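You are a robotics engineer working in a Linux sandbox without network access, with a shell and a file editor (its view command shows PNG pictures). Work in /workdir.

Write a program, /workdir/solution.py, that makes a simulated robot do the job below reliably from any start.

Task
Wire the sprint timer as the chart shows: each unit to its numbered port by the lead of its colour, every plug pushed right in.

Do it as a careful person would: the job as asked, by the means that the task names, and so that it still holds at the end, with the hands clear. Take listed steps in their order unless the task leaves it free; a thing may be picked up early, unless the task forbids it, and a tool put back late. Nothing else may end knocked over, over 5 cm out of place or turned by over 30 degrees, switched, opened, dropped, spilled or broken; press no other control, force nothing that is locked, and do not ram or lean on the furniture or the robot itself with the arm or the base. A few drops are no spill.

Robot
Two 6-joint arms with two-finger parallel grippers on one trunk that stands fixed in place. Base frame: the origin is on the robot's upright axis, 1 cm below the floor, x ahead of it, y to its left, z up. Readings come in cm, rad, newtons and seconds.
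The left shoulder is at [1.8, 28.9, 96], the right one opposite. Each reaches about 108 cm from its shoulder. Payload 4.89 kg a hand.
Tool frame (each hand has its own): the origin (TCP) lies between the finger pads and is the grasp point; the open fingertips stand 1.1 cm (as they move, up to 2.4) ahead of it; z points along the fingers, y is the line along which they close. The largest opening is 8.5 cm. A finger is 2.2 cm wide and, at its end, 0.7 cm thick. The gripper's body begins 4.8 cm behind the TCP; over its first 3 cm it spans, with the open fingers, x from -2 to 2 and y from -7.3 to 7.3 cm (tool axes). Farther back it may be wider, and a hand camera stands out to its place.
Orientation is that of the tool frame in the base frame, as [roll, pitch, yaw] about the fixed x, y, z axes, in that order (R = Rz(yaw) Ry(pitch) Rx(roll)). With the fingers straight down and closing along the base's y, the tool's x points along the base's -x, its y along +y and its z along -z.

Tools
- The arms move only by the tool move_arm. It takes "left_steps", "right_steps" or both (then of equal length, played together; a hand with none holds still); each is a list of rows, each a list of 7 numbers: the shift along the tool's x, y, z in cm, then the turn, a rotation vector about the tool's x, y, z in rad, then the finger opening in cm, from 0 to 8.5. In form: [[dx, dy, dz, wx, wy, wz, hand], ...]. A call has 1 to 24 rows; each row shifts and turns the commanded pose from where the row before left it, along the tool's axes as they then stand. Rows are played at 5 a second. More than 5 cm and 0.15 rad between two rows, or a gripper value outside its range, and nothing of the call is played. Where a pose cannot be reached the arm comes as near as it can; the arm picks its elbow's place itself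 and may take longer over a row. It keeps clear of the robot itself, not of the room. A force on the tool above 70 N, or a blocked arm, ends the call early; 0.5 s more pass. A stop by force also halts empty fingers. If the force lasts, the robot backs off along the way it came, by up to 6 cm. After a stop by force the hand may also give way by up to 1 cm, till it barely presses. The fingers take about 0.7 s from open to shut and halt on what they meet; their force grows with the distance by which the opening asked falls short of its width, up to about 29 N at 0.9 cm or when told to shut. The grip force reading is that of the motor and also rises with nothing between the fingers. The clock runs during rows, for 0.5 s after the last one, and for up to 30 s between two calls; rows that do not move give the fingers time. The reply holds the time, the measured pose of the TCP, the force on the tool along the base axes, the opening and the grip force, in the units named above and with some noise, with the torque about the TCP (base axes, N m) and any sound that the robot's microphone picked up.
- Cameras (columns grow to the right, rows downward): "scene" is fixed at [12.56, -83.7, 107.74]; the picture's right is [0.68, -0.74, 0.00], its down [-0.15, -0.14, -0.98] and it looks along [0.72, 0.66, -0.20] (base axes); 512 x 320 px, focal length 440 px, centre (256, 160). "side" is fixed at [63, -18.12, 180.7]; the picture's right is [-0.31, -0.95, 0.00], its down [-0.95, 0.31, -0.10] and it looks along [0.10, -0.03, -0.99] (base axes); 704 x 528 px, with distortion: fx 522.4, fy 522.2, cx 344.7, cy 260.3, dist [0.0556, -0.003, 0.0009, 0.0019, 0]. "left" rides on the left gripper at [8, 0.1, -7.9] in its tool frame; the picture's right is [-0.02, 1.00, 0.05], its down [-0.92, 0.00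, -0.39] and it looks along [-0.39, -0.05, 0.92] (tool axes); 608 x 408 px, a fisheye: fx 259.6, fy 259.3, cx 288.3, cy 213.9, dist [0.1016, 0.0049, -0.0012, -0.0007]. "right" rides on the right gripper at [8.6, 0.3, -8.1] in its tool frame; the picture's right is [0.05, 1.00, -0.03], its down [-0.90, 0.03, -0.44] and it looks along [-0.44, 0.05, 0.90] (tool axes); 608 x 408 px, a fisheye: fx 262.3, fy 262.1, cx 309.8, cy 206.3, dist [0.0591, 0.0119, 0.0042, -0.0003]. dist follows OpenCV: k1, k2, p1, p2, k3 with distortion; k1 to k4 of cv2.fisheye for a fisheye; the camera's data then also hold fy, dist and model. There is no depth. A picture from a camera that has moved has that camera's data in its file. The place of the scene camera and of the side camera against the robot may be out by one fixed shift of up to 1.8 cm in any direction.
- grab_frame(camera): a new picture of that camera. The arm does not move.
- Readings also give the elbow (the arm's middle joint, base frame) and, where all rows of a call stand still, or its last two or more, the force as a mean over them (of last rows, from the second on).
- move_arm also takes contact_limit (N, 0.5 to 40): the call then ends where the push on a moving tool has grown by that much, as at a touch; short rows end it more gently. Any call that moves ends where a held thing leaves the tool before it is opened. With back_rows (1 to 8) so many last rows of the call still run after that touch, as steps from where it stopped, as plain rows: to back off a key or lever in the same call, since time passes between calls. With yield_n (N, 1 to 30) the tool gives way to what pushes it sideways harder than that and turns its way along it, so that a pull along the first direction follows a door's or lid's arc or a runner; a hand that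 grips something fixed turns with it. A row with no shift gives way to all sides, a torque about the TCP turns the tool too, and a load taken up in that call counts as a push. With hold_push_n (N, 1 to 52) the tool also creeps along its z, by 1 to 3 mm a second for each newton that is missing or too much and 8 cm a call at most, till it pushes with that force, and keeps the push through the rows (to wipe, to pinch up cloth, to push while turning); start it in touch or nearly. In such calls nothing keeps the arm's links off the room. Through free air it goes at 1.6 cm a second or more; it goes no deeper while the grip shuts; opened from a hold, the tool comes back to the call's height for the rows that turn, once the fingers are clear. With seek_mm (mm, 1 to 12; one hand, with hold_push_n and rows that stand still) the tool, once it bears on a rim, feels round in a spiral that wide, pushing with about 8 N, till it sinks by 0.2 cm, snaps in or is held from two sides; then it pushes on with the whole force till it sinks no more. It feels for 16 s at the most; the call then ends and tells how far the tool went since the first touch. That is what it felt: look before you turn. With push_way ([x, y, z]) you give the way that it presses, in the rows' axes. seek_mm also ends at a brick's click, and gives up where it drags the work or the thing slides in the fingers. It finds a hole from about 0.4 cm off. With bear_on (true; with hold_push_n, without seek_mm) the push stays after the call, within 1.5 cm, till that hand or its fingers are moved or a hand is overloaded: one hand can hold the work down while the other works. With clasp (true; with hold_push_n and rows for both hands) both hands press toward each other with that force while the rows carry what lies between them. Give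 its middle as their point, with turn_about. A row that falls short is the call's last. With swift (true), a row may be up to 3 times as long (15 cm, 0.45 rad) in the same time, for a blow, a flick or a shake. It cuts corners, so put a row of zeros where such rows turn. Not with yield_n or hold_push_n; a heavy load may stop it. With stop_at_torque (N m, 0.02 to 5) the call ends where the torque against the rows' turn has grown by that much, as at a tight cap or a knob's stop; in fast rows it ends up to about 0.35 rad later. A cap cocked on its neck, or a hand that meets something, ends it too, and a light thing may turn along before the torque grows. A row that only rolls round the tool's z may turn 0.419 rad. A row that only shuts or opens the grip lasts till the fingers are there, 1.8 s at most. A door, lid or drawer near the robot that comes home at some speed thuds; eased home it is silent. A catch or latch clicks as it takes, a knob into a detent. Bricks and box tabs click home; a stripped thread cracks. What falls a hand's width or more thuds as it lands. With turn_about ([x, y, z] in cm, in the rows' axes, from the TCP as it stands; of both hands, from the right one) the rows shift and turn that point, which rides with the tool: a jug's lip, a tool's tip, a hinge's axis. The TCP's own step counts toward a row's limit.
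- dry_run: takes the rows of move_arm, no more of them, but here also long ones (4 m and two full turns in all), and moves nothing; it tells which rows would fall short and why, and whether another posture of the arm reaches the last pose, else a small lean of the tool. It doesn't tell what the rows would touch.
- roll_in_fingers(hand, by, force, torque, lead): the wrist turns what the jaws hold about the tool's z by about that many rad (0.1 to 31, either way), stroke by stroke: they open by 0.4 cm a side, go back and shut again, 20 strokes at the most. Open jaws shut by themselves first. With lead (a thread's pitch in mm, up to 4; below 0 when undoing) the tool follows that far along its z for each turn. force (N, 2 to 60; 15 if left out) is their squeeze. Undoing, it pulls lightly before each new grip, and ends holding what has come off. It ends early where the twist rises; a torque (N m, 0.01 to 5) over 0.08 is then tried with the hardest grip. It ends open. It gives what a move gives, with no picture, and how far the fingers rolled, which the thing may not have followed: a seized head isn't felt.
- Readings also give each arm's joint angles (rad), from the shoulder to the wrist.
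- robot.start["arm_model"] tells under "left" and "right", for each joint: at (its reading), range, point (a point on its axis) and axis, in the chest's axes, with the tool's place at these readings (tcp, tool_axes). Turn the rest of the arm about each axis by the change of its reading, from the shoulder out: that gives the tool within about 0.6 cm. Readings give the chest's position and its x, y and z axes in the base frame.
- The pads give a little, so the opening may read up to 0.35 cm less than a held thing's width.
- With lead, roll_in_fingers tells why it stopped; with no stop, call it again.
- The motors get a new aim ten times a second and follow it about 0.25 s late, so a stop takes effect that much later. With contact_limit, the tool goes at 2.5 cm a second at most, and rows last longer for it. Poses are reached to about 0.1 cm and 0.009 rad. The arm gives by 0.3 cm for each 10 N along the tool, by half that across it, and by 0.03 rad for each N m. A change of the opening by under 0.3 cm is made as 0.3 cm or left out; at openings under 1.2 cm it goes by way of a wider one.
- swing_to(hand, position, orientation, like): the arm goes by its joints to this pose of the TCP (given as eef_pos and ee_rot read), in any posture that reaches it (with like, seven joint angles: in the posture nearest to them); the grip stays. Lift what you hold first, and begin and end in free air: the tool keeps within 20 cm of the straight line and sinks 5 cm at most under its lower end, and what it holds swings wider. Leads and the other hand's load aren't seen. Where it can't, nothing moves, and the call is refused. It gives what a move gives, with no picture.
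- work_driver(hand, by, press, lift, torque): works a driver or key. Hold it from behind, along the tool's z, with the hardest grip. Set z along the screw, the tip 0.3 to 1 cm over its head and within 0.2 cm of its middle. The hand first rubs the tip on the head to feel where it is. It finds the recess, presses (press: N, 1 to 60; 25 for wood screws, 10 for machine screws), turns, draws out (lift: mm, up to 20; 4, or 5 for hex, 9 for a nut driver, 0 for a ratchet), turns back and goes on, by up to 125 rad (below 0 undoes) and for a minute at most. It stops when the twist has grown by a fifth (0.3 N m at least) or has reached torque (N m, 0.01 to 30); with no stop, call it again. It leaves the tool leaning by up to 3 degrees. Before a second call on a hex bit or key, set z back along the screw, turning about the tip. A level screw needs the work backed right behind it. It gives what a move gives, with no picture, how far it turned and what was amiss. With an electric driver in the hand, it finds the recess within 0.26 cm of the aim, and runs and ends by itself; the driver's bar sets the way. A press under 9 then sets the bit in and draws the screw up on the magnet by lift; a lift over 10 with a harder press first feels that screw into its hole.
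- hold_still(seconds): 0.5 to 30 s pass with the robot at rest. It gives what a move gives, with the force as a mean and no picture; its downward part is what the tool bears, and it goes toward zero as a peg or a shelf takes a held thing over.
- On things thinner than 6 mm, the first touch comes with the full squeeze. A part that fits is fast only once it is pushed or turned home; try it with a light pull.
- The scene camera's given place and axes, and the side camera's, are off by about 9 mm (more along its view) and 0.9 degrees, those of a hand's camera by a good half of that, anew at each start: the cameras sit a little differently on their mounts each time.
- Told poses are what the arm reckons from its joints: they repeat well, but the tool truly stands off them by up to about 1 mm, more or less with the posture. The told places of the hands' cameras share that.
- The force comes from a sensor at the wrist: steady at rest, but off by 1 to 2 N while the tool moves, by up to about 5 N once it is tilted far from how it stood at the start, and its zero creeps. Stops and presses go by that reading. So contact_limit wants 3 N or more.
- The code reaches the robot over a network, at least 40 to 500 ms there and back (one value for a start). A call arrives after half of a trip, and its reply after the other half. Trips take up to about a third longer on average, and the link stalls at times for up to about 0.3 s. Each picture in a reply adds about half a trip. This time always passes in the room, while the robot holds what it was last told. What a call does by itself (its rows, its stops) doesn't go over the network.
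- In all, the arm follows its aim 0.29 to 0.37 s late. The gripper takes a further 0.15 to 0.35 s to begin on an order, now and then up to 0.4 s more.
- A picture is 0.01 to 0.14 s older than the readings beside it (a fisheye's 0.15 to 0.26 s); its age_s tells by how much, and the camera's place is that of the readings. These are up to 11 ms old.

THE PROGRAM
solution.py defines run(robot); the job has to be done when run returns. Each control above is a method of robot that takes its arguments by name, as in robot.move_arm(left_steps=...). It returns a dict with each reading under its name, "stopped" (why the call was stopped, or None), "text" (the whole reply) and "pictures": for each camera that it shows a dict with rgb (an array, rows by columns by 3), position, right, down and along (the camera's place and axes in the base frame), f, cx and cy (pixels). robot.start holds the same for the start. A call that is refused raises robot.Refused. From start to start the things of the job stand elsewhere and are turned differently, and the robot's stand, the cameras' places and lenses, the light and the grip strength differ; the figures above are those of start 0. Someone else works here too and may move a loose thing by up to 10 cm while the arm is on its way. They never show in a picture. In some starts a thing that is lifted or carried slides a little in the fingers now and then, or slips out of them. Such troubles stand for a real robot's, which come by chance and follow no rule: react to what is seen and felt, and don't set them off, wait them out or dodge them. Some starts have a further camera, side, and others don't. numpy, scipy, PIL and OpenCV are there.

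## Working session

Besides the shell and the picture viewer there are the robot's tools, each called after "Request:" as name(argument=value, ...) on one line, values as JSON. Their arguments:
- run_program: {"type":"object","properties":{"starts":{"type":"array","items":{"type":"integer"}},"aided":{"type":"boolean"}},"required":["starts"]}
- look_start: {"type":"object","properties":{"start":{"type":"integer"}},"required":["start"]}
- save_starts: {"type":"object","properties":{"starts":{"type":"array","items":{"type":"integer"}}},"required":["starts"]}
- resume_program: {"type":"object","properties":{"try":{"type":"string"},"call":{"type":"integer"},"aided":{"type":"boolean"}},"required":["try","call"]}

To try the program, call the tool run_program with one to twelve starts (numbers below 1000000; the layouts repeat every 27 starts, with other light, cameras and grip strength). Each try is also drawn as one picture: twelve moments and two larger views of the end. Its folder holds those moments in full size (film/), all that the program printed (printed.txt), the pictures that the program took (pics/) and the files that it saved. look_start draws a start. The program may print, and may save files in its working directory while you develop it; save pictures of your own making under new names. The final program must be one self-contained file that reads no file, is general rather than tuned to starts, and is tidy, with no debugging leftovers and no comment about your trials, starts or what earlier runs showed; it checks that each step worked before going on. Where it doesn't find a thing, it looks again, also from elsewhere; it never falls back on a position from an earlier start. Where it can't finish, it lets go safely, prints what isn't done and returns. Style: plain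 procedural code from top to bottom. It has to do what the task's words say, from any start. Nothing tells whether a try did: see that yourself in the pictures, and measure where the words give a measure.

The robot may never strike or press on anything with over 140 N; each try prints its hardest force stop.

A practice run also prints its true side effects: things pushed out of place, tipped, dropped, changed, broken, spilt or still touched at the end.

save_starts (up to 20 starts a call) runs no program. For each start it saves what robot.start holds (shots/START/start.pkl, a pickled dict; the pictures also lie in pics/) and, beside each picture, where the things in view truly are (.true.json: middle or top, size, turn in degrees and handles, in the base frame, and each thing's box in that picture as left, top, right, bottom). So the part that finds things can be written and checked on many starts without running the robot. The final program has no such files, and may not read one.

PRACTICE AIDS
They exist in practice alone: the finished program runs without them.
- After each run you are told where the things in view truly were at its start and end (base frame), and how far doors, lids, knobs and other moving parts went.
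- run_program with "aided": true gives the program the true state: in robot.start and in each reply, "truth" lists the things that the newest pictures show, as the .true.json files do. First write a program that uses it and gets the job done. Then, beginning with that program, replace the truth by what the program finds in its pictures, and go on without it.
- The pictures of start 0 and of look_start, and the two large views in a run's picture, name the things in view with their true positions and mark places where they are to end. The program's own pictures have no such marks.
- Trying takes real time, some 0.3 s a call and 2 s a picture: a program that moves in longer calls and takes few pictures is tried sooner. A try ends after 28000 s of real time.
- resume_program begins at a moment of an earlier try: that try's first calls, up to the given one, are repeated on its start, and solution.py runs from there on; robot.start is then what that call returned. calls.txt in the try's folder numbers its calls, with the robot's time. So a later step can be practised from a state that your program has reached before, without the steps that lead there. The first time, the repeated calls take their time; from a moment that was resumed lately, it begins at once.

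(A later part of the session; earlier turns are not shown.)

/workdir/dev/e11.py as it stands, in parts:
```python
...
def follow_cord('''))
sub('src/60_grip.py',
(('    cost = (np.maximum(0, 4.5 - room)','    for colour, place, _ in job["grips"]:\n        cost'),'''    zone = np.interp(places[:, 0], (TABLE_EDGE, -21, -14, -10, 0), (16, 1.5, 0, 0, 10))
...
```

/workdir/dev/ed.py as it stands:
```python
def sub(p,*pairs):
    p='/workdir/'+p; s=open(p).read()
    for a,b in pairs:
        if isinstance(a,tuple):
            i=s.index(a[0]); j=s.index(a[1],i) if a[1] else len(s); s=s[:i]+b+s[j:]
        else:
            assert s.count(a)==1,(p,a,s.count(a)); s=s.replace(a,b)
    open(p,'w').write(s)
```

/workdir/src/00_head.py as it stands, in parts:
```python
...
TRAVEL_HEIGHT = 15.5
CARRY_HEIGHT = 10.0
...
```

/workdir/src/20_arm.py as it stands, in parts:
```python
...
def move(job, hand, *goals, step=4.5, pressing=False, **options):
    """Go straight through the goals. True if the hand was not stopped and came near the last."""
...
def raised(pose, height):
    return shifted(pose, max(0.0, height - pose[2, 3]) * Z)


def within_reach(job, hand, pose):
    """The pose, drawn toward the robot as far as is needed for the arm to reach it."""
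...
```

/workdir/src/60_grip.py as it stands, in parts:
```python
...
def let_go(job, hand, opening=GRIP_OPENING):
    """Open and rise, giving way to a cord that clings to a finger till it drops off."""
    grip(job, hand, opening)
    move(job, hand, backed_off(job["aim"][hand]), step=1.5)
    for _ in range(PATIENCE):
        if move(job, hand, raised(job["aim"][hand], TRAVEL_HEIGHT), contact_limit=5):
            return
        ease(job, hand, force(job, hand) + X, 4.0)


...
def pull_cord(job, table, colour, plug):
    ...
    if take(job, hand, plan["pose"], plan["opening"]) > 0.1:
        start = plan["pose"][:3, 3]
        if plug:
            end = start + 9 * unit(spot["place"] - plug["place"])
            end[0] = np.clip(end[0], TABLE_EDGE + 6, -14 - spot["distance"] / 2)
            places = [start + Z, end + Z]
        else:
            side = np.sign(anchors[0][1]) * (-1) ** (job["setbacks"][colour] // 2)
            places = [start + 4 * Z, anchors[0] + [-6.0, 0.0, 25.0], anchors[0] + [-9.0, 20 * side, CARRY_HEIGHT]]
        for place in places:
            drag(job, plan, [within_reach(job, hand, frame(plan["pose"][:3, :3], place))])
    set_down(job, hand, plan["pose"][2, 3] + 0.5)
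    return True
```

View /tmp/a.png

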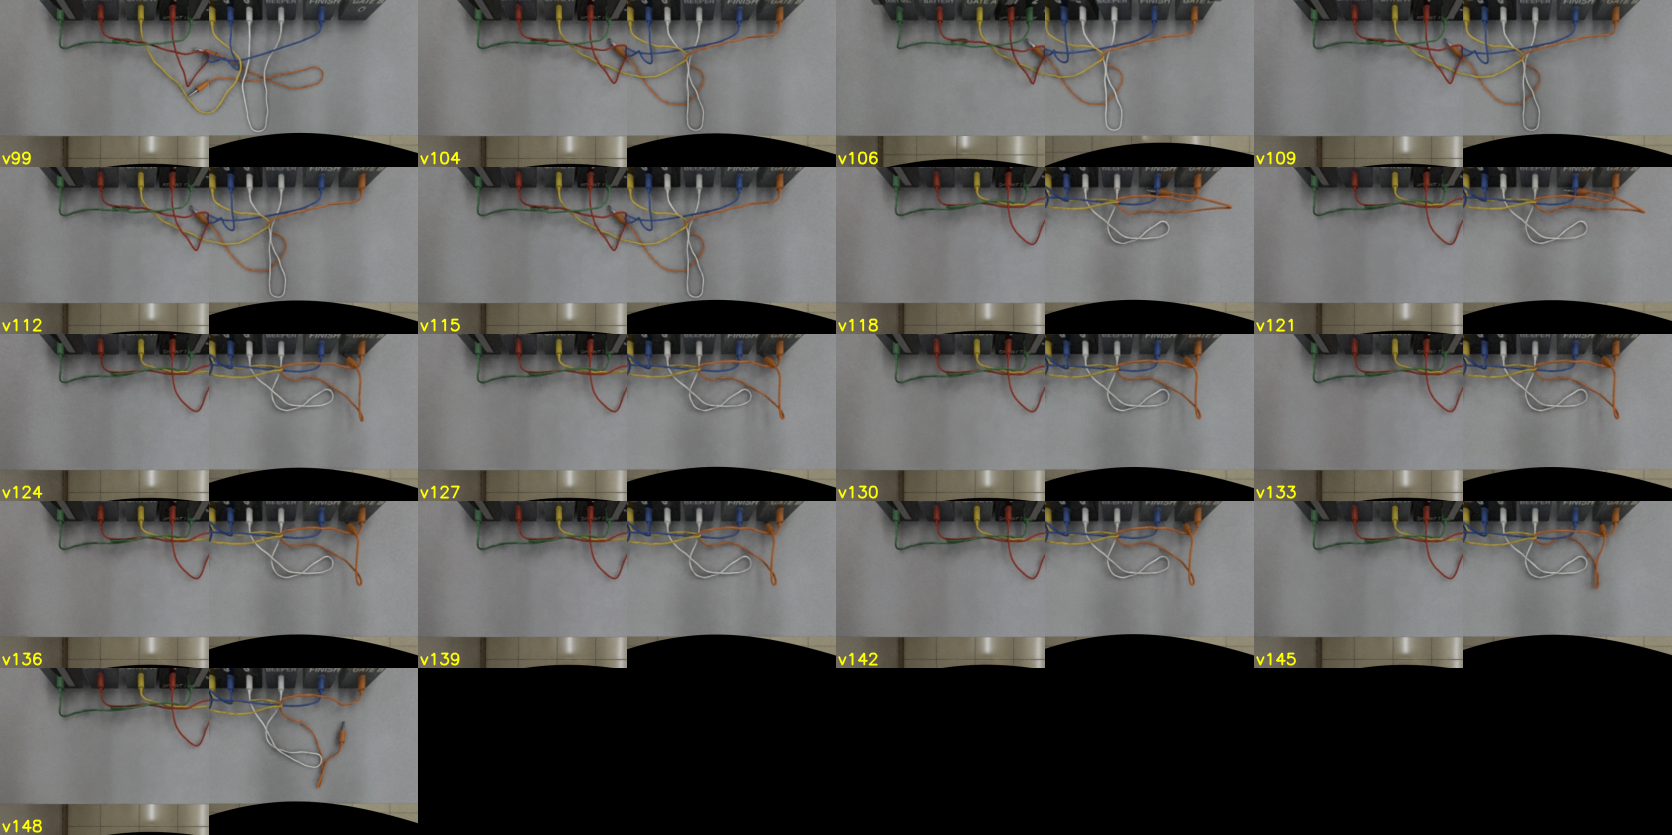

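```bash
cd /workdir/dev && python - <<'E'
from ed import sub
sub('src/60_grip.py',
('''            places = [start + 4 * Z, anchors[0] + [-6.0, 0.0, 25.0], anchors[0] + [-9.0, 20 * side, CARRY_HEIGHT]]
''','''            out = anchors[0] + np.interp(spot["distance"], (25, 40), (-6, -14)) * X
            places = [start + 4 * Z, out + 25 * Z, out + [-3.0, 20 * side, CARRY_HEIGHT]]
'''),
('move(job, hand, raised(job["aim"][hand], TRAVEL_HEIGHT), contact_limit=5)','move(job, hand, within_reach(job, hand, raised(job["aim"][hand], TRAVEL_HEIGHT)), contact_limit=5)'))
E
cd ..; cat src/*.py > /tmp/final.py; awk 'length>120{print FILENAME":"FNR": "$0}' src/*.py; python - <<'E'
import ast,re
s=open('/tmp/final.py').read(); t=ast.parse(s)
names=[n.id for n in ast.walk(t) if isinstance(n,ast.Name) and isinstance(n.ctx,ast.Load)]
for n in t.body:
    if isinstance(n,ast.FunctionDef):
        if n.name not in names: print('unused fn',n.name)
        loads={m.id for m in ast.walk(n) if isinstance(m,ast.Name) and isinstance(m.ctx,ast.Load)}
        for v in {m.id for m in ast.walk(n) if isinstance(m,ast.Name) and isinstance(m.ctx,ast.Store)}|{a.arg for a in n.args.args}:
            if v not in loads and v!='_': print('unused var',n.name,v)
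    elif isinstance(n,ast.Assign):
        for m in ast.walk(n.targets[0]):
            if isinstance(m,ast.Name) and m.id not in names: print('unused const',m.id)
    elif isinstance(n,(ast.Import,ast.ImportFrom)):
        for a in n.names:
            if (a.asname or a.name) not in names: print('unused import',a.name)
print([n.name for n in t.body if isinstance(n,ast.FunctionDef) and not ast.get_docstring(n)])
print(s.count('"views"'))
E
```

```text
src/30_survey.py:168:     if fewest < 4 or len({index for _, indices, _ in seen for index in indices}) < len(places) or np.abs(fit.fun).mean() > 0.6:
src/40_chart.py:101:             return {list(HUES)[colour]: [int(units[name]), int(ports[number])] for colour, name, number in zip(*choices)}
src/50_plugs.py:87:         scores = {degrees: cv2.matchTemplate(patch, plug_pattern(degrees), cv2.TM_CCORR) for degrees in range(0, 360, 3)}
src/50_plugs.py:197:         outlines = [barrel_outline(BARREL_RADIUS + extra) @ turns.transpose(0, 2, 1) + shifts[:, None] for extra in (-0.07, 0.07)]
src/50_plugs.py:198:         inner, outer = (np.min([sample(view, "shade", apply(pose, outline)) for view, pose in zip(views, poses)], axis=0)
src/60_grip.py:75:         ahead, behind = (((across > back) & (across < front)).sum() > 8 for back, front in ((offset, PIN_END), (-2.0, offset)))
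src/60_grip.py:83:             options.append({"cost": base + 10 * (not firm) + abs(tilt - 12 * firm) / 16 + (lean / 12) ** 2 + abs(turn) / 4,
src/60_grip.py:84:                             "firm": firm, "offset": offset, "opening": opening, "angles": (turn, tilt, lean), "draw": draw,
src/60_grip.py:85:                             "clearance": max(0.0, 0.2 + 0.25 * (offset in BARREL_GRIPS and covered > 0.06) - 0.01 * abs(lean))})
src/60_grip.py:104:                 home = option["firm"] and solve_arm(job, hand, socket_pose(job, index, held_plug(pose, thing["place"]), -1.5)) is not None
src/60_grip.py:178:         cost += (colour == plug["colour"]) * np.maximum(0, np.linalg.norm(places - job["sockets"][index], axis=1) - 0.85 * CORD_LENGTH)
src/60_grip.py:183:                     and (not handy or can_plug_from(job, plan["index"], places[best] - 3 * flat(headings[best]), headings[best]))):
src/60_grip.py:245:     anchors = [job["sockets"][index] * Y + BARREL_RADIUS * Z for index, name in job["plugged"].items() if name == colour]
src/60_grip.py:248:         spots = follow_cord(table, colour, plug["place"] + SLEEVE_END * flat(plug["heading"]), plug["heading"] + np.pi, 22, 0.3)
src/60_grip.py:250:         spots = [spot for spot in follow_cord(table, colour, anchors[0] - 2 * X, np.pi, 54, 3.0) if spot["distance"] > 15]
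src/70_wire.py:57:         slip, support = fit_barrel(job, [look(job, hand)], [home], job["plugged"][index], (-1.2, 0.0, 0.0), (1.6, 0.05, 0.01))
src/70_wire.py:115:             if each["colour"] == plug["colour"] and each["score"] > 0.65 and np.linalg.norm(each["place"] - plug["place"]) < 3.5]
src/70_wire.py:160:         harm[first, later] = sum(np.exp(-cdist([plug["place"]], loops[first]).min() ** 2 / 25) * np.interp(plug["place"][0], (-12, -3), (1, 4))
src/70_wire.py:162:         harm[first, later] += sum((cdist([plug["place"]], cords[later]) < 2).any() for plug in free_plugs(job, table, first))
src/70_wire.py:168:     return min(itertools.permutations(colours), key=lambda order: sum(harm[pair] for pair in itertools.combinations(order, 2)))[0]
src/70_wire.py:195:         plan = len(earlier_grips(job, plug)) < 4 and plan_grip(job, table, plug, hands_for(job, (plug["place"] + job["sockets"][index]) / 2), index)
src/70_wire.py:199:             plan["cost"] += 3 * (side != end) + 5 * ((index == pair[0]) != far_out) + 6 * shut_in + 8 * bool(plan["draw"])
src/70_wire.py:209:         rounds = {name: job["setbacks"][name] // PATIENCE for name, pair in wiring.items() if not set(pair) <= set(job["plugged"])}
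unused const PIN_RADIUS
unused fn run
['frame', 'shifted', 'apply', 'unit', 'wrap', 'flat', 'rays', 'on_plane', 'grid', 'make_view', 'hand_angles', 'reading', 'measured', 'force', 'rows_through', 'rest', 'grip', 'raised', 'travel', 'begin', 'coloured_pixels', 'park', 'table_colour', 'plug_frame', 'gripper_points', 'backed_off', 'holds_barrel', 'free_plugs', 'run']
1
```

```bash
cd /workdir && wc -l src/*.py && cat src/00_head.py src/10_camera.py src/20_arm.py
```

```text
   54 src/00_head.py
  118 src/10_camera.py
  173 src/20_arm.py
  193 src/30_survey.py
  102 src/40_chart.py
  203 src/50_plugs.py
  273 src/60_grip.py
  260 src/70_wire.py
 1376 total
"""Wire the sprint timer as its chart shows."""
import functools
import itertools

import cv2
import numpy as np
from scipy import ndimage
from scipy.optimize import least_squares, linear_sum_assignment
from scipy.spatial.distance import cdist
from scipy.spatial.transform import Rotation

HANDS = ("left", "right")
SIDE = {"left": 1, "right": -1}
OTHER = {"left": "right", "right": "left"}
X, Y, Z = np.eye(3)
DEG = np.pi / 180

HUES = {"red": 0, "orange": 21, "yellow": 47, "green": 125, "blue": -137, "white": None}
LEADS = len(HUES)
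SOCKET_HEIGHT = 4.0
ROW_HEIGHT, ROW_TOP, ROW_END = 8.5, 12.5, 41.5
RING_RADII = (0.4, 0.8)
TABLE_EDGE = -32.0
CORD_LENGTH = 56.0

ROW, BAR = 40, 120

# A plug, along its axis from the middle of its barrel, in cm.
BARREL_END, BEVEL, BARREL_RADIUS = 1.5, 1.39, 0.73
PIN_END, PIN_RADIUS = 4.5, 0.32
SLEEVE_END, CORD_RADIUS = -2.5, 0.25
CELL = 0.1

FINGERTIP = 2.42
WIDE_OPEN = 8.5
TRAVEL_HEIGHT = 15.5
CARRY_HEIGHT = 10.0
PARKING = np.array([-20.0, 52.0, 30.0])
SEARCH_PLACES = ((-3, 16, 20), (4, 20, 20), (-10, 16, 18), (0, 26, 22))
SURVEY_POSES = ((-6, 28, 12, 0, 35), (-10, 18, 10, 0, 0), (-12, 14, 12, -55, 10),
                (-12, 8, 12, 55, 10), (-6, 6, 12, 0, 35), (-12, 2, 15, 0, 50))
CHART_POSES = ((4, 0, 25, 0, 60), (2, 7, 27, -12, 55), (-2, 3, 24, -5, 65), (6, 10, 28, -20, 50))
OVERVIEW_POSES = ((-14, 19, 25, 0), (-16, 26, 27, 0), (-20, 15, 24, 10))
BARREL_GRIPS = (-0.3, -0.7, 0.1)
OTHER_GRIPS = (2.9, 3.6, 4.3, -3.0)
SEATING_GRIPS = (-0.9, -2.8)
GRIP_TILTS = (12, 20, 28, 0, -15)
GRIP_LEANS = (0, 8, -8, 15, -15, 22, -22, 27, -27)
GRIP_TURNS = (0, 8, -8, 14, -14)
GRIP_OPENING = 3.0
PULL_LIMIT, PUSH_LIMIT = 8.0, 50.0
ARM_GIVE = 0.025
HOME_GAP = 0.16
PATIENCE, ROUNDS = 5, 5


# ---------------------------------------------------------------- geometry and cameras

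def frame(rotation, position):
    pose = np.eye(4)
    pose[:3, :3] = rotation
    pose[:3, 3] = position
    return pose


def shifted(pose, shift):
    return frame(pose[:3, :3], pose[:3, 3] + shift)


def apply(pose, points):
    return np.asarray(points, float) @ pose[:3, :3].T + pose[:3, 3]


def unit(vector):
    return np.asarray(vector, float) / (np.linalg.norm(vector, axis=-1, keepdims=True) + 1e-12)


def wrap(angle):
    return (angle + np.pi) % (2 * np.pi) - np.pi


def flat(angle):
    return np.array([np.cos(angle), np.sin(angle), 0.0])


def project(view, points):
    """Pixels of points in a hand camera's fisheye picture."""
    x, y, z = np.moveaxis((points - view["pose"][:3, 3]) @ view["pose"][:3, :3], -1, 0)
    radius = np.hypot(x, y) + 1e-9
    angle = np.arctan2(radius, z)
    scale = angle * np.polyval([*view["dist"][3::-1], 1.0], angle * angle) / radius
    return np.stack([view["f"] * x * scale + view["cx"], view["fy"] * y * scale + view["cy"]], -1)


def rays(view, pixels):
    pixels = np.asarray(pixels, float)
    x = (pixels[..., 0] - view["cx"]) / view["f"]
    y = (pixels[..., 1] - view["cy"]) / view["fy"]
    radius = np.hypot(x, y) + 1e-9
    angles = np.linspace(0, 1.5, 600)
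    angle = np.interp(radius, angles * np.polyval([*view["dist"][3::-1], 1.0], angles ** 2), angles)
    local = np.stack([x / radius * np.sin(angle), y / radius * np.sin(angle), np.cos(angle)], -1)
    return local @ view["pose"][:3, :3].T


def on_plane(view, pixels, point, normal):
    ways = rays(view, pixels)
    eye = view["pose"][:3, 3]
    return eye + ways * (np.dot(point - eye, normal) / (ways @ normal))[..., None]


def grid(corner, column_step, row_step, columns, rows):
    across, down = np.meshgrid(np.arange(columns), np.arange(rows))
    return corner + across[..., None] * np.asarray(column_step) + down[..., None] * np.asarray(row_step)


def sample(view, layer, points):
    """The values that a layer of the picture has at a two-dimensional array of points."""
    pixels = project(view, points).astype(np.float32)
    return cv2.remap(view[layer], pixels[..., 0], pixels[..., 1], cv2.INTER_LINEAR)


def make_view(picture, hand):
    axes = np.array([picture["right"], picture["down"], picture["along"]], float).T
    told = frame(Rotation.from_matrix(axes).as_matrix(), picture["position"])
    rgb = np.ascontiguousarray(picture["rgb"])
    view = {key: picture[key] for key in ("f", "fy", "cx", "cy", "dist")}
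    view.update(hand=hand, told=told, pose=told, rgb=rgb, grey=rgb.mean(2, dtype=np.float32))
    return view


def gripper_boxes(opening):
    """The corners of boxes, in the tool frame, that together hold the gripper and its camera."""
    half, tip = opening / 2, np.interp(opening, (3.0, 5.0, 8.5), (FINGERTIP, 2.1, 1.1))
    boxes = [((-1.1, 1.1), (half, half + 0.7), (tip - 0.7, tip)),
             ((-1.1, 1.1), (half, half + 1.3), (tip - 3.8, tip - 0.7)),
             ((-1.4, 1.4), (half, half + 2.2), (tip - 5.0, tip - 3.8)),
             ((-2.0, 2.0), (half, half + 4.0), (tip - 7.0, tip - 5.0)),
             ((-2.0, 2.0), (0.0, 7.3), (-9.0, tip - 7.0)),
             ((-5.5, 4.0), (0.0, 4.5), (-20.0, -8.5)),
             ((4.0, 9.8), (0.0, 2.5), (-12.5, -8.5))]
    corners = np.array([list(itertools.product(*box)) for box in boxes])
    return np.concatenate([corners, corners * [1, -1, 1]])


def clear_part(view, tool, opening):
    """One where the picture shows the room, zero on the gripper and outside the lens's circle."""
    hidden = np.zeros(view["grey"].shape, np.uint8)
    for corners in gripper_boxes(opening):
        if corners[:, 2].max() > -8:
            cv2.fillConvexPoly(hidden, cv2.convexHull(project(view, apply(tool, corners)).astype(np.int32)), 1)
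    rows, columns = np.indices(hidden.shape)
    hidden[np.hypot(columns - view["cx"], rows - view["cy"]) > 1.12 * view["f"]] = 1
    return 1 - cv2.dilate(hidden, np.ones((9, 9), np.uint8)).astype(np.float32)


def tint(rgb, ground):
    """How much redder and how much greener colours are than a neutral ground."""
    ratio = rgb / (ground + np.float32(1))
    return ratio[..., 0] - ratio[..., 1:].mean(-1), 0.866 * (ratio[..., 1] - ratio[..., 2])


def peaks(score, least, size):
    """Local maxima of a score map as (column, row, score), best first, to a part of a cell."""
    top = (score >= cv2.dilate(score, np.ones((size, size), np.uint8))) & (score > least)
    top[[0, -1], :] = top[:, [0, -1]] = False
    found = []
    for row, column in zip(*np.nonzero(top)):
        offsets = [0.5 * (a - c) / min(a - 2 * b + c, -1e-9)
                   for a, b, c in (score[row, column - 1:column + 2], score[row - 1:row + 2, column])]
        found.append((column + offsets[0], row + offsets[1], score[row, column]))
    return sorted(found, key=lambda peak: -peak[2])


# ---------------------------------------------------------------- arms

def hand_pose(position, heading, tilt=0.0, lean=0.0):
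    """Fingers down with the camera behind them, tilted forward and leaned about the heading."""
    turn = Rotation.from_euler("ZXY", [heading, lean, -tilt]).as_matrix()
    return frame(turn @ np.diag([-1.0, 1.0, -1.0]), position)


def hand_angles(pose):
    heading, lean, back = Rotation.from_matrix(pose[:3, :3] @ np.diag([-1.0, 1.0, -1.0])).as_euler("ZXY")
    return np.array([heading, -back, lean])


def reading(job, hand, name):
    return np.array(job["reply"][f"{hand}_{name}"], float)


def measured(job, hand):
    turn = Rotation.from_euler("xyz", reading(job, hand, "ee_rot")).as_matrix()
    return job["to_bench"][hand] @ frame(turn, reading(job, hand, "eef_pos"))


def force(job, hand):
    return job["to_bench"][hand][:3, :3] @ reading(job, hand, "ft_force")


def forward(job, hand, joints):
    """The tool's pose at these joint angles, with each joint's place and axis."""
    model = job["robot"].start["arm_model"][hand]
    points, axes = np.array(model["point"]), np.array(model["axis"])
    turns = Rotation.from_rotvec(axes * (joints - model["at"])[:, None]).as_matrix()
    rotation, origin = np.eye(3), np.array(job["robot"].start["chest position"], float)
    for index, turn in enumerate(turns):
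        place = origin + rotation @ points[index]
        axes[index] = rotation @ axes[index]
        rotation = rotation @ turn
        origin = place - rotation @ points[index]
        points[index] = place
    return frame(rotation @ np.array(model["tool_axes"]).T, origin + rotation @ model["tcp"]), points, axes


def solve_arm(job, hand, pose):
    """Joint angles that reach the pose in the arm's first posture, well off its limits, or None."""
    model = job["robot"].start["arm_model"][hand]
    low, high = np.array(model["range"]).T
    low, high = low + [0.1, 0.1, 0, 0.25, 0.1, 0.1, -9], high - [0.1, 0.1, 0, 0.25, 0.1, 0.1, -9]
    joints = np.array(model["at"], float)
    pose = np.linalg.solve(job["to_bench"][hand], pose)
    for _ in range(30):
        now, points, axes = forward(job, hand, joints)
        error = np.r_[(pose[:3, 3] - now[:3, 3]) / 30,
                      Rotation.from_matrix(pose[:3, :3] @ now[:3, :3].T).as_rotvec()]
        if np.abs(error).max() < 0.002:
            joints[6] = wrap(joints[6])
            return joints if abs(joints[6]) < model["range"][6][1] - 0.04 else None
        slopes = np.r_[np.cross(axes, now[:3, 3] - points).T / 30, axes.T]
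        step = slopes.T @ np.linalg.solve(slopes @ slopes.T + 1e-3 * np.eye(6), error)
        joints = np.clip(joints + step * min(1.0, 0.6 / np.abs(step).max()), low, high)
    return None


def rows_through(pose, goals, opening, step):
    rows = []
    for goal in goals:
        turn = Rotation.from_matrix(pose[:3, :3].T @ goal[:3, :3]).as_rotvec()
        shift = goal[:3, 3] - pose[:3, 3]
        count = int(np.ceil(max(0.5, np.linalg.norm(shift) / step, np.linalg.norm(turn) / 0.145)))
        for index in range(count):
            axes = pose[:3, :3] @ Rotation.from_rotvec(turn * index / count).as_matrix()
            rows.append([float(value) for value in (*(axes.T @ shift / count), *(turn / count), opening)])
        pose = goal
    return rows


def miss(job, hand, pose):
    """How far the tool stands from a pose, in cm, a turn counting as the way of a point 12 cm out."""
    error = np.linalg.solve(pose, measured(job, hand))
    return max(np.linalg.norm(error[:3, 3]), 12 * Rotation.from_matrix(error[:3, :3]).magnitude())


def move(job, hand, *goals, step=4.5, pressing=False, **options):
    """Go straight through the goals. True if the hand was not stopped and came near the last."""
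    rows = rows_through(job["aim"][hand], goals, job["opening"][hand], step)
    for first in range(0, len(rows), 24):
        job["reply"] = job["robot"].move_arm(**{f"{hand}_steps": rows[first:first + 24]}, **options)
        job["snaps"] += "heard: snap" in job["reply"]["text"]
        if job["reply"]["stopped"]:
            job["aim"][hand] = measured(job, hand)
            return False
    off = 0.0 if pressing else miss(job, hand, goals[-1])
    job["aim"][hand] = goals[-1] if off < 0.3 else measured(job, hand)
    return off < 1.2


def settle(job, hand, pose):
    """Take out what is left of the way to a pose in free air."""
    for _ in range(2):
        if miss(job, hand, pose) > 0.12:
            job["aim"][hand] = measured(job, hand)
            move(job, hand, pose, step=0.5)


def rest(job):
    job["reply"] = job["robot"].hold_still(seconds=0.5)


def grip(job, hand, opening):
    job["opening"][hand] = opening
    move(job, hand, job["aim"][hand], pressing=True)
    return float(reading(job, hand, "grip_width"))


def raised(pose, height):
    return shifted(pose, max(0.0, height - pose[2, 3]) * Z)


def within_reach(job, hand, pose):
    """The pose, drawn toward the robot as far as is needed for the arm to reach it."""
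    inward = unit((job["to_bench"][hand][:3, 3] - pose[:3, 3]) * [1, 1, 0])
    for distance in (0, 3, 6, 10, 14):
        if solve_arm(job, hand, shifted(pose, distance * inward)) is not None:
            return shifted(pose, distance * inward)
    return pose


def way_over(job, hand, goal, height, lateness=1):
    """Poses that rise to a height, cross there and sink to the goal, turning the way the wrist can."""
    start = job["aim"][hand]
    first, last = hand_angles(start), hand_angles(goal)
    joints = solve_arm(job, hand, goal)
    swing = 0.0
    if joints is not None:
        upright = np.array(job["robot"].start["arm_model"][hand]["axis"])[:, 2]
        swing = (upright * (joints - reading(job, hand, "joint angles")))[[0, 6]].sum()
    last[0] = first[0] + swing + wrap(last[0] - first[0] - swing)
    up, over = (raised(pose, height)[:3, 3] for pose in (start, goal))
    count = int(max(np.linalg.norm(over - up) / 4.4, np.linalg.norm(last - first) / 0.135)) + 2
    way = [hand_pose(up + part * (over - up), *(first + part ** lateness * (last - first)))
           for part in np.linspace(0, 1, count)]
    return [within_reach(job, hand, pose) for pose in way] + [goal]


def travel(job, hand, goal, **options):
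    return move(job, hand, *way_over(job, hand, goal, TRAVEL_HEIGHT), **options)


def look(job, hand):
    """A picture from a hand at rest, placed by that camera's calibrated mount."""
    rest(job)
    view = make_view(job["robot"].grab_frame(camera=hand)["pictures"][hand], hand)
    view["pose"] = job["to_bench"][hand] @ view["told"] @ job["mount"][hand]
    view["tool"] = measured(job, hand)
    view["opening"] = float(reading(job, hand, "grip_width"))
    view["clear"] = clear_part(view, view["tool"], view["opening"])
    return view


def begin(robot):
    job = {"robot": robot, "reply": robot.start, "palette": {}, "plugged": {}, "home": set(), "grips": [], "snaps": 0}
    job["setbacks"] = dict.fromkeys(HUES, 0)
    job["to_bench"] = {hand: np.eye(4) for hand in HANDS}
    job["aim"] = {hand: measured(job, hand) for hand in HANDS}
    job["opening"] = {hand: WIDE_OPEN for hand in HANDS}
    job["mount"] = {hand: np.eye(4) for hand in HANDS}
    return job


def change_frame(job, hand, origin):
    """Reckon this hand's poses from now on in the frame that has this pose."""
    job["to_bench"][hand] = np.linalg.solve(origin, job["to_bench"][hand])
    job["aim"][hand] = np.linalg.solve(origin, job["aim"][hand])
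```

```bash
cd /workdir && cat src/30_survey.py src/40_chart.py
```

```text
# ---------------------------------------------------------------- finding the bench

def coloured_pixels(view):
    rgb = cv2.GaussianBlur(view["rgb"], (0, 0), 0.7)
    ratio = np.log((rgb + 12.0) / (cv2.medianBlur(rgb, 31) + 12.0))
    red = ratio[..., 0] - ratio[..., 1:].mean(2)
    green = 0.866 * (ratio[..., 1] - ratio[..., 2])
    rows, columns = np.nonzero((np.hypot(red, green) > 0.4) & (np.ptp(rgb, axis=2) > 20))
    return np.stack([columns, rows], 1), np.degrees(np.arctan2(green, red))[rows, columns]


def find_leads(views):
    """The rough middle of the leads: where two views of their colours fall together."""
    seen = [coloured_pixels(view) for view in views]
    lowest = min(view["pose"][2, 3] for view in views)
    bins = (np.arange(20.0, 121), np.arange(-90.0, 91), [-180, -60, 12, 35, 80, 180])
    best, middle = 0.15, None
    for height in np.arange(lowest - 65, lowest - 20, 0.5):
        maps = []
        for view, (pixels, hues) in zip(views, seen):
            counts = np.histogramdd(np.c_[on_plane(view, pixels, height * Z, Z)[:, :2], hues], bins)[0]
            maps.append(ndimage.gaussian_filter((counts > 0).astype(float), (0.8, 0.8, 0)))
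        both = (maps[0] * maps[1]).sum(2)
        score = both.sum() / np.sqrt((maps[0] ** 2).sum() * (maps[1] ** 2).sum() + 1.0)
        if score > best and both.max() > 0.05:
            spans = [np.percentile(edges[cells], [5, 95]) for edges, cells in zip(bins, np.nonzero(both > 0.05))]
            best, middle = score, np.r_[np.mean(spans, 1), height]
    return middle


def ring_scores(picture, cell):
    """How much each place of a rectified picture looks like a socket's ring."""
    half = int(round(1.15 / cell))
    radius = np.hypot(*np.mgrid[-half:half + 1, -half:half + 1]) * cell
    ring = np.clip((radius - RING_RADII[0]) / 0.2 + 0.5, 0, 1) * np.clip((RING_RADII[1] - radius) / 0.2 + 0.5, 0, 1)
    score = cv2.matchTemplate(picture, ring.astype(np.float32), cv2.TM_CCOEFF_NORMED)
    inside = cv2.erode(picture, np.ones((2 * half - 1,) * 2, np.uint8)) > 0
    return np.pad(score, half) * inside


def rings_on_plane(view, centre, along, length, height, cell, least):
    """The rings in an upright rectangle, each as a point in it and a score."""
    corner = centre - along * length / 2 + Z * height / 2
    points = grid(corner, along * cell, -Z * cell, int(length / cell) + 1, int(height / cell) + 1)
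    found = peaks(ring_scores(sample(view, "grey", points), cell), least, int(1.5 / cell))
    return [(corner + (along * column - Z * row) * cell, score) for column, row, score in found]


def find_row(views):
    """A point of the row of sockets and the heading into them, from two views; None if it isn't seen."""
    spots = []
    for view in views:
        found = []
        for heading, distance in itertools.product(np.array([-20, 0, 20]) * DEG, (6, 12, 19, 27)):
            found += rings_on_plane(view, flat(heading) * distance + SOCKET_HEIGHT * Z,
                                    flat(heading - np.pi / 2), 120, 24, 0.15, 0.55)
        pixels = np.zeros((0, 2))
        for point, _ in sorted(found, key=lambda ring: -ring[1]):
            pixel = project(view, point)
            if not (np.linalg.norm(pixels - pixel, axis=1) < 6).any():
                pixels = np.vstack([pixels, pixel])
        if len(pixels) < 5:
            return None
        spots.append(pixels[:20])
    best, row = 3.5, None
    for heading, distance in itertools.product(np.arange(-40, 40.1) * DEG, np.arange(0, 35, 0.5)):
        ahead = flat(heading)
        one, other = (on_plane(view, pixels, ahead * distance, ahead) for view, pixels in zip(views, spots))
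        agreement = np.exp(-((one[:, None] - other) ** 2).sum(2).min(1) / 5)
        level = np.exp(-(one[:, None, 2] - one[:, 2]) ** 2 / 2) * agreement
        weights = level[level.sum(1).argmax()]
        if weights.sum() > best:
            best, row = weights.sum(), (weights @ one / weights.sum(), heading)
    return row


def go_near(job, hand, position, heading, tilt):
    """Travel to a pose for looking, drawn back or pushed out till the arm reaches it."""
    for extra in (0, -4, 4, -8, 8, -12, -16):
        pose = hand_pose(position + extra * X, heading * DEG, (tilt - 1.7 * max(extra, 0)) * DEG)
        if (extra <= 0 or position[2] > 20) and solve_arm(job, hand, pose) is not None:
            return travel(job, hand, pose)
    return False


def park(job, hand):
    if abs(job["aim"][hand][1, 3]) < PARKING[1] - 1 or job["aim"][hand][2, 3] < PARKING[2] - 1:
        go_near(job, hand, PARKING * [1, SIDE[hand], 1], 0, 0)


def find_table(job):
    """The rough middle of the leads on the table, in the base frame; None if they aren't seen."""
    middle = find_leads([make_view(job["robot"].start["pictures"][hand], hand) for hand in HANDS])
    for tilt in (15, 30):
        if middle is None:
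            for hand in HANDS:
                move(job, hand, hand_pose(job["aim"][hand][:3, 3] + 4 * Z, 0, tilt * DEG))
            middle = find_leads([look(job, hand) for hand in HANDS])
    if middle is not None:
        middle[1] = np.mean([middle[1]] + [job["aim"][hand][1, 3] for hand in HANDS])
    return middle


def find_bench(job, ahead, aside, height):
    """Move the frame to the foot of the row of sockets; gives their places along it, or None."""
    for hand in sorted(HANDS, key=lambda hand: job["aim"][hand][2, 3]):
        go_near(job, hand, np.array([ahead, aside * SIDE[hand], height]), 0, 40)
    views = [look(job, hand) for hand in HANDS]
    row = find_row(views)
    if row is None:
        return None
    point, along, places = row[0], flat(row[1] + np.pi / 2), []
    rings = [ring for view in views for ring in rings_on_plane(view, point, along, 130, 5, 0.1, 0.68)]
    for ring, _ in sorted(rings, key=lambda ring: -ring[1]):
        if all(abs((ring - point) @ along - place) > 3 for place in places):
            places.append((ring - point) @ along)
    if len(places) < 2 * LEADS:
        return None
    places = np.sort(places[:2 * LEADS])
    origin = frame(Rotation.from_rotvec(row[1] * Z).as_matrix(), point + along * np.median(places) - SOCKET_HEIGHT * Z)
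    for hand in HANDS:
        change_frame(job, hand, origin)
    return places - np.median(places)


def ring_pixel(view, point, reach):
    """Where the picture shows the ring that is expected at a point, if it shows it well."""
    sight = point - view["pose"][:3, 3]
    if unit(sight)[0] < 0.55 or np.linalg.norm(sight) > 42:
        return None
    found = rings_on_plane(view, point, -Y, 2.4 + 2 * reach, 2.4 + 2 * reach, 0.05, 0.72)
    return project(view, found[0][0]) if found else None


def calibrate(job, views, places):
    """Fit the cameras' mounts, the bench frame and the sockets to the rings seen. None if they don't fit."""

    def unpack(values):
        mounts, origins = {}, {}
        for hand, part in zip(HANDS, values[:12].reshape(2, 6)):
            mounts[hand] = frame(Rotation.from_rotvec(part[3:] * DEG).as_matrix(), part[:3])
            origins[hand] = frame(Rotation.from_rotvec(values[17] * DEG * Z).as_matrix(),
                                  values[15] * X + values[16] * Z + 0.02 * SIDE[hand] * values[12:15])
        for view in views:
            hand = view["hand"]
            view["pose"] = np.linalg.solve(origins[hand], job["to_bench"][hand] @ view["told"] @ mounts[hand])
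        return mounts, origins, np.outer(values[18:], Y) + SOCKET_HEIGHT * Z

    def misses(values):
        sockets = unpack(values)[2]
        return np.concatenate([(project(view, sockets[indices]) - pixels).ravel()
                               for view, indices, pixels in seen] + [0.5 * values[:15], 0.1 * (values[18:] - places)])

    values = np.r_[np.zeros(18), places]
    spacing = np.sort(np.abs(places - places[:, None]))[:, 1]
    for reaches in (0.38 * spacing, 0.38 * spacing, np.full(len(places), 0.5)):
        sockets, seen = unpack(values)[2], []
        for view in views:
            pixels = [ring_pixel(view, socket, reach) for socket, reach in zip(sockets, reaches)]
            indices = [index for index, pixel in enumerate(pixels) if pixel is not None]
            if indices:
                seen.append((view, indices, np.array([pixels[index] for index in indices])))
        fit = least_squares(misses, values, loss="soft_l1", f_scale=0.7)
        values = fit.x
    fewest = min(sum(view["hand"] == hand for view, _, _ in seen) for hand in HANDS)
    if fewest < 4 or len({index for _, indices, _ in seen for index in indices}) < len(places) or np.abs(fit.fun).mean() > 0.6:
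        return None
    job["mount"], origins, sockets = unpack(values)
    for hand in HANDS:
        change_frame(job, hand, origins[hand])
    return sockets


def survey(job):
    """Find the row and look at it from several sides with each hand. Gives the sockets and the views."""
    middle = find_table(job)
    for attempt, standpoint in enumerate(SEARCH_PLACES if middle is not None else ()):
        for hand in HANDS:
            change_frame(job, hand, job["to_bench"][hand] @ frame(np.eye(3), middle))
        places, views = find_bench(job, *standpoint), []
        if places is None:
            continue
        for hand in HANDS:
            park(job, OTHER[hand])
            for x, y, z, heading, tilt in SURVEY_POSES:
                go_near(job, hand, np.array([x, (y + attempt) * SIDE[hand], z]), heading * SIDE[hand], tilt)
                views.append(look(job, hand))
        sockets = calibrate(job, views, places)
        if sockets is not None:
            return sockets, views
    return None, []


# ---------------------------------------------------------------- reading the chart

def find_bars(picture):
    """The left and right ends of the chart's coloured lines, from the top down."""
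    paper = cv2.medianBlur(cv2.dilate(picture, np.ones((15, 15), np.uint8)), 61)
    labels, count = ndimage.label((np.hypot(*tint(picture, paper)) > 0.11) & (paper.min(2) > 30))
    bars = []
    for label in range(1, count + 1):
        spots = np.argwhere(labels == label)[:, ::-1]
        if len(spots) > 100:
            spread, axes = np.linalg.eigh(np.cov(spots.T))
            half = axes[:, 1] * np.sign(axes[0, 1]) * np.sqrt(3 * spread[1])
            if half[0] > max(20, 2 * abs(half[1])) and spread[1] > 20 * spread[0]:
                bars.append([spots.mean(0) - half, spots.mean(0) + half])
    bars = np.array(sorted(bars, key=lambda bar: bar[0][1])).reshape(-1, 2, 2)
    alike = [np.abs(bars - bar)[:, :, 0].max(1) < 0.3 * (bar[1, 0] - bar[0, 0]) for bar in bars]
    return bars[max(alike, key=np.sum)] if alike else bars


def flat_chart(view):
    """The chart's rows seen squarely, each ROW high, with the lines in the middle third; or None."""
    picture = sample(view, "rgb", grid(np.array([22.0, 35.0, 36.0]), -0.1 * Y, -0.1 * Z, 700, 380))
    bars = find_bars(picture)
    if len(bars) not in (LEADS - 1, LEADS):
        return None
    best, chart = 0.25, None
    for rows in itertools.combinations(range(LEADS), len(bars)):
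        ends = np.array([(side * BAR, (row + 0.5) * ROW) for row in rows for side in (1.25, 2.25)])
        warp = cv2.findHomography(bars.reshape(-1, 2), ends)[0]
        if warp is None or np.abs(cv2.perspectiveTransform(bars, warp).reshape(-1, 2) - ends).max() > 0.2 * ROW:
            continue
        strips = cv2.warpPerspective(picture, warp, (int(3.5 * BAR), LEADS * ROW)).reshape(LEADS, ROW, -1, 3)
        paper = np.median(strips[:, :, int(1.4 * BAR):int(2.1 * BAR)])
        boxes = np.percentile(strips[:, :, int(2.35 * BAR):int(2.9 * BAR)], 45, axis=(1, 2, 3))
        if 1 - boxes.max() / paper > best:
            best, chart = 1 - boxes.max() / paper, strips
    return chart


def socket_label(views, socket, width, top):
    """The writing over a socket, cut out of the view that shows it best."""
    points = grid(socket + [0.15, width / 2, top], -0.04 * Y, -0.04 * Z, int(width / 0.04), int((top - 1.45) / 0.04))
    sights = [points.mean((0, 1)) - view["pose"][:3, 3] for view in views]
    detail = [sight[0] / (sight @ sight) * sample(view, "clear", points).mean() ** 20
              for view, sight in zip(views, sights)]
    return sample(views[int(np.argmax(detail))], "grey", points)


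def likeness(strips, labels, widths, heights):
    """How well each label is found in each strip of the chart, at the size that suits best."""
    scores = np.zeros((len(strips), len(labels)))
    for (column, label), size in itertools.product(enumerate(labels), itertools.product(widths, heights)):
        pattern = cv2.GaussianBlur(cv2.resize(label, size, interpolation=cv2.INTER_AREA), (0, 0), 0.8)
        found = [cv2.matchTemplate(strip, pattern, cv2.TM_CCOEFF_NORMED).max() for strip in strips]
        scores[:, column] = np.maximum(scores[:, column], found)
    return scores


def pair_off(scores):
    """The best column for each row, no column twice, and by how much that beats any other choice."""
    rows, columns = linear_sum_assignment(scores, maximize=True)
    others = []
    for barred in zip(rows, columns):
        rest_scores = scores.copy()
        rest_scores[barred] = -9
        others.append(rest_scores[linear_sum_assignment(rest_scores, maximize=True)].sum())
    return columns, scores[rows, columns].sum() - max(others)


def line_colours(chart):
    """How well each colour's name suits the line in each row of the chart."""
    lines = np.median(chart[:, :, int(1.4 * BAR):int(2.1 * BAR)], axis=2)
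    red, green = tint(lines, np.median(lines, axis=1, keepdims=True))
    red, green = (part[:, ROW // 2 - 3:ROW // 2 + 4].mean(1) for part in (red, green))
    vivid = np.clip(np.hypot(red, green) / 0.15, 0, 1)
    return np.array([1 - vivid if hue is None else vivid * np.cos(np.arctan2(green, red) - hue * DEG)
                     for hue in HUES.values()]).T


def read_chart(job, views, sockets):
    """For each colour the two sockets that its lead joins; None if the chart can't be read."""
    order = np.argsort(np.abs(sockets[:, 1]))
    ports, units = order[:LEADS], order[LEADS:]
    names = [socket_label(views, sockets[index], 7.2, 3.0) for index in units]
    numbers = [socket_label(views, sockets[index], 1.8, 4.05) for index in ports]
    evidence = []
    for (x, y, z, heading, tilt), hand in itertools.product(CHART_POSES, HANDS[::-1]):
        park(job, OTHER[hand])
        go_near(job, hand, np.array([x, y * SIDE[hand], z]), heading * SIDE[hand], tilt)
        chart = flat_chart(look(job, hand))
        if chart is None:
            continue
        grey = chart.mean(3, dtype=np.float32)
        evidence.append([line_colours(chart),
                         likeness(grey[:, :, :int(1.3 * BAR)], names, range(122, 144, 3), (27, 30, 33)),
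                         likeness(grey[:, :, int(2.7 * BAR):3 * BAR], numbers, (13, 15, 17), (19, 21, 23))])
        choices, margins = zip(*(pair_off(scores) for scores in np.mean(evidence, 0)))
        if len(evidence) > 1 and min(margins) > 0.2 / len(evidence) ** 2:
            return {list(HUES)[colour]: [int(units[name]), int(ports[number])] for colour, name, number in zip(*choices)}
    return None
```

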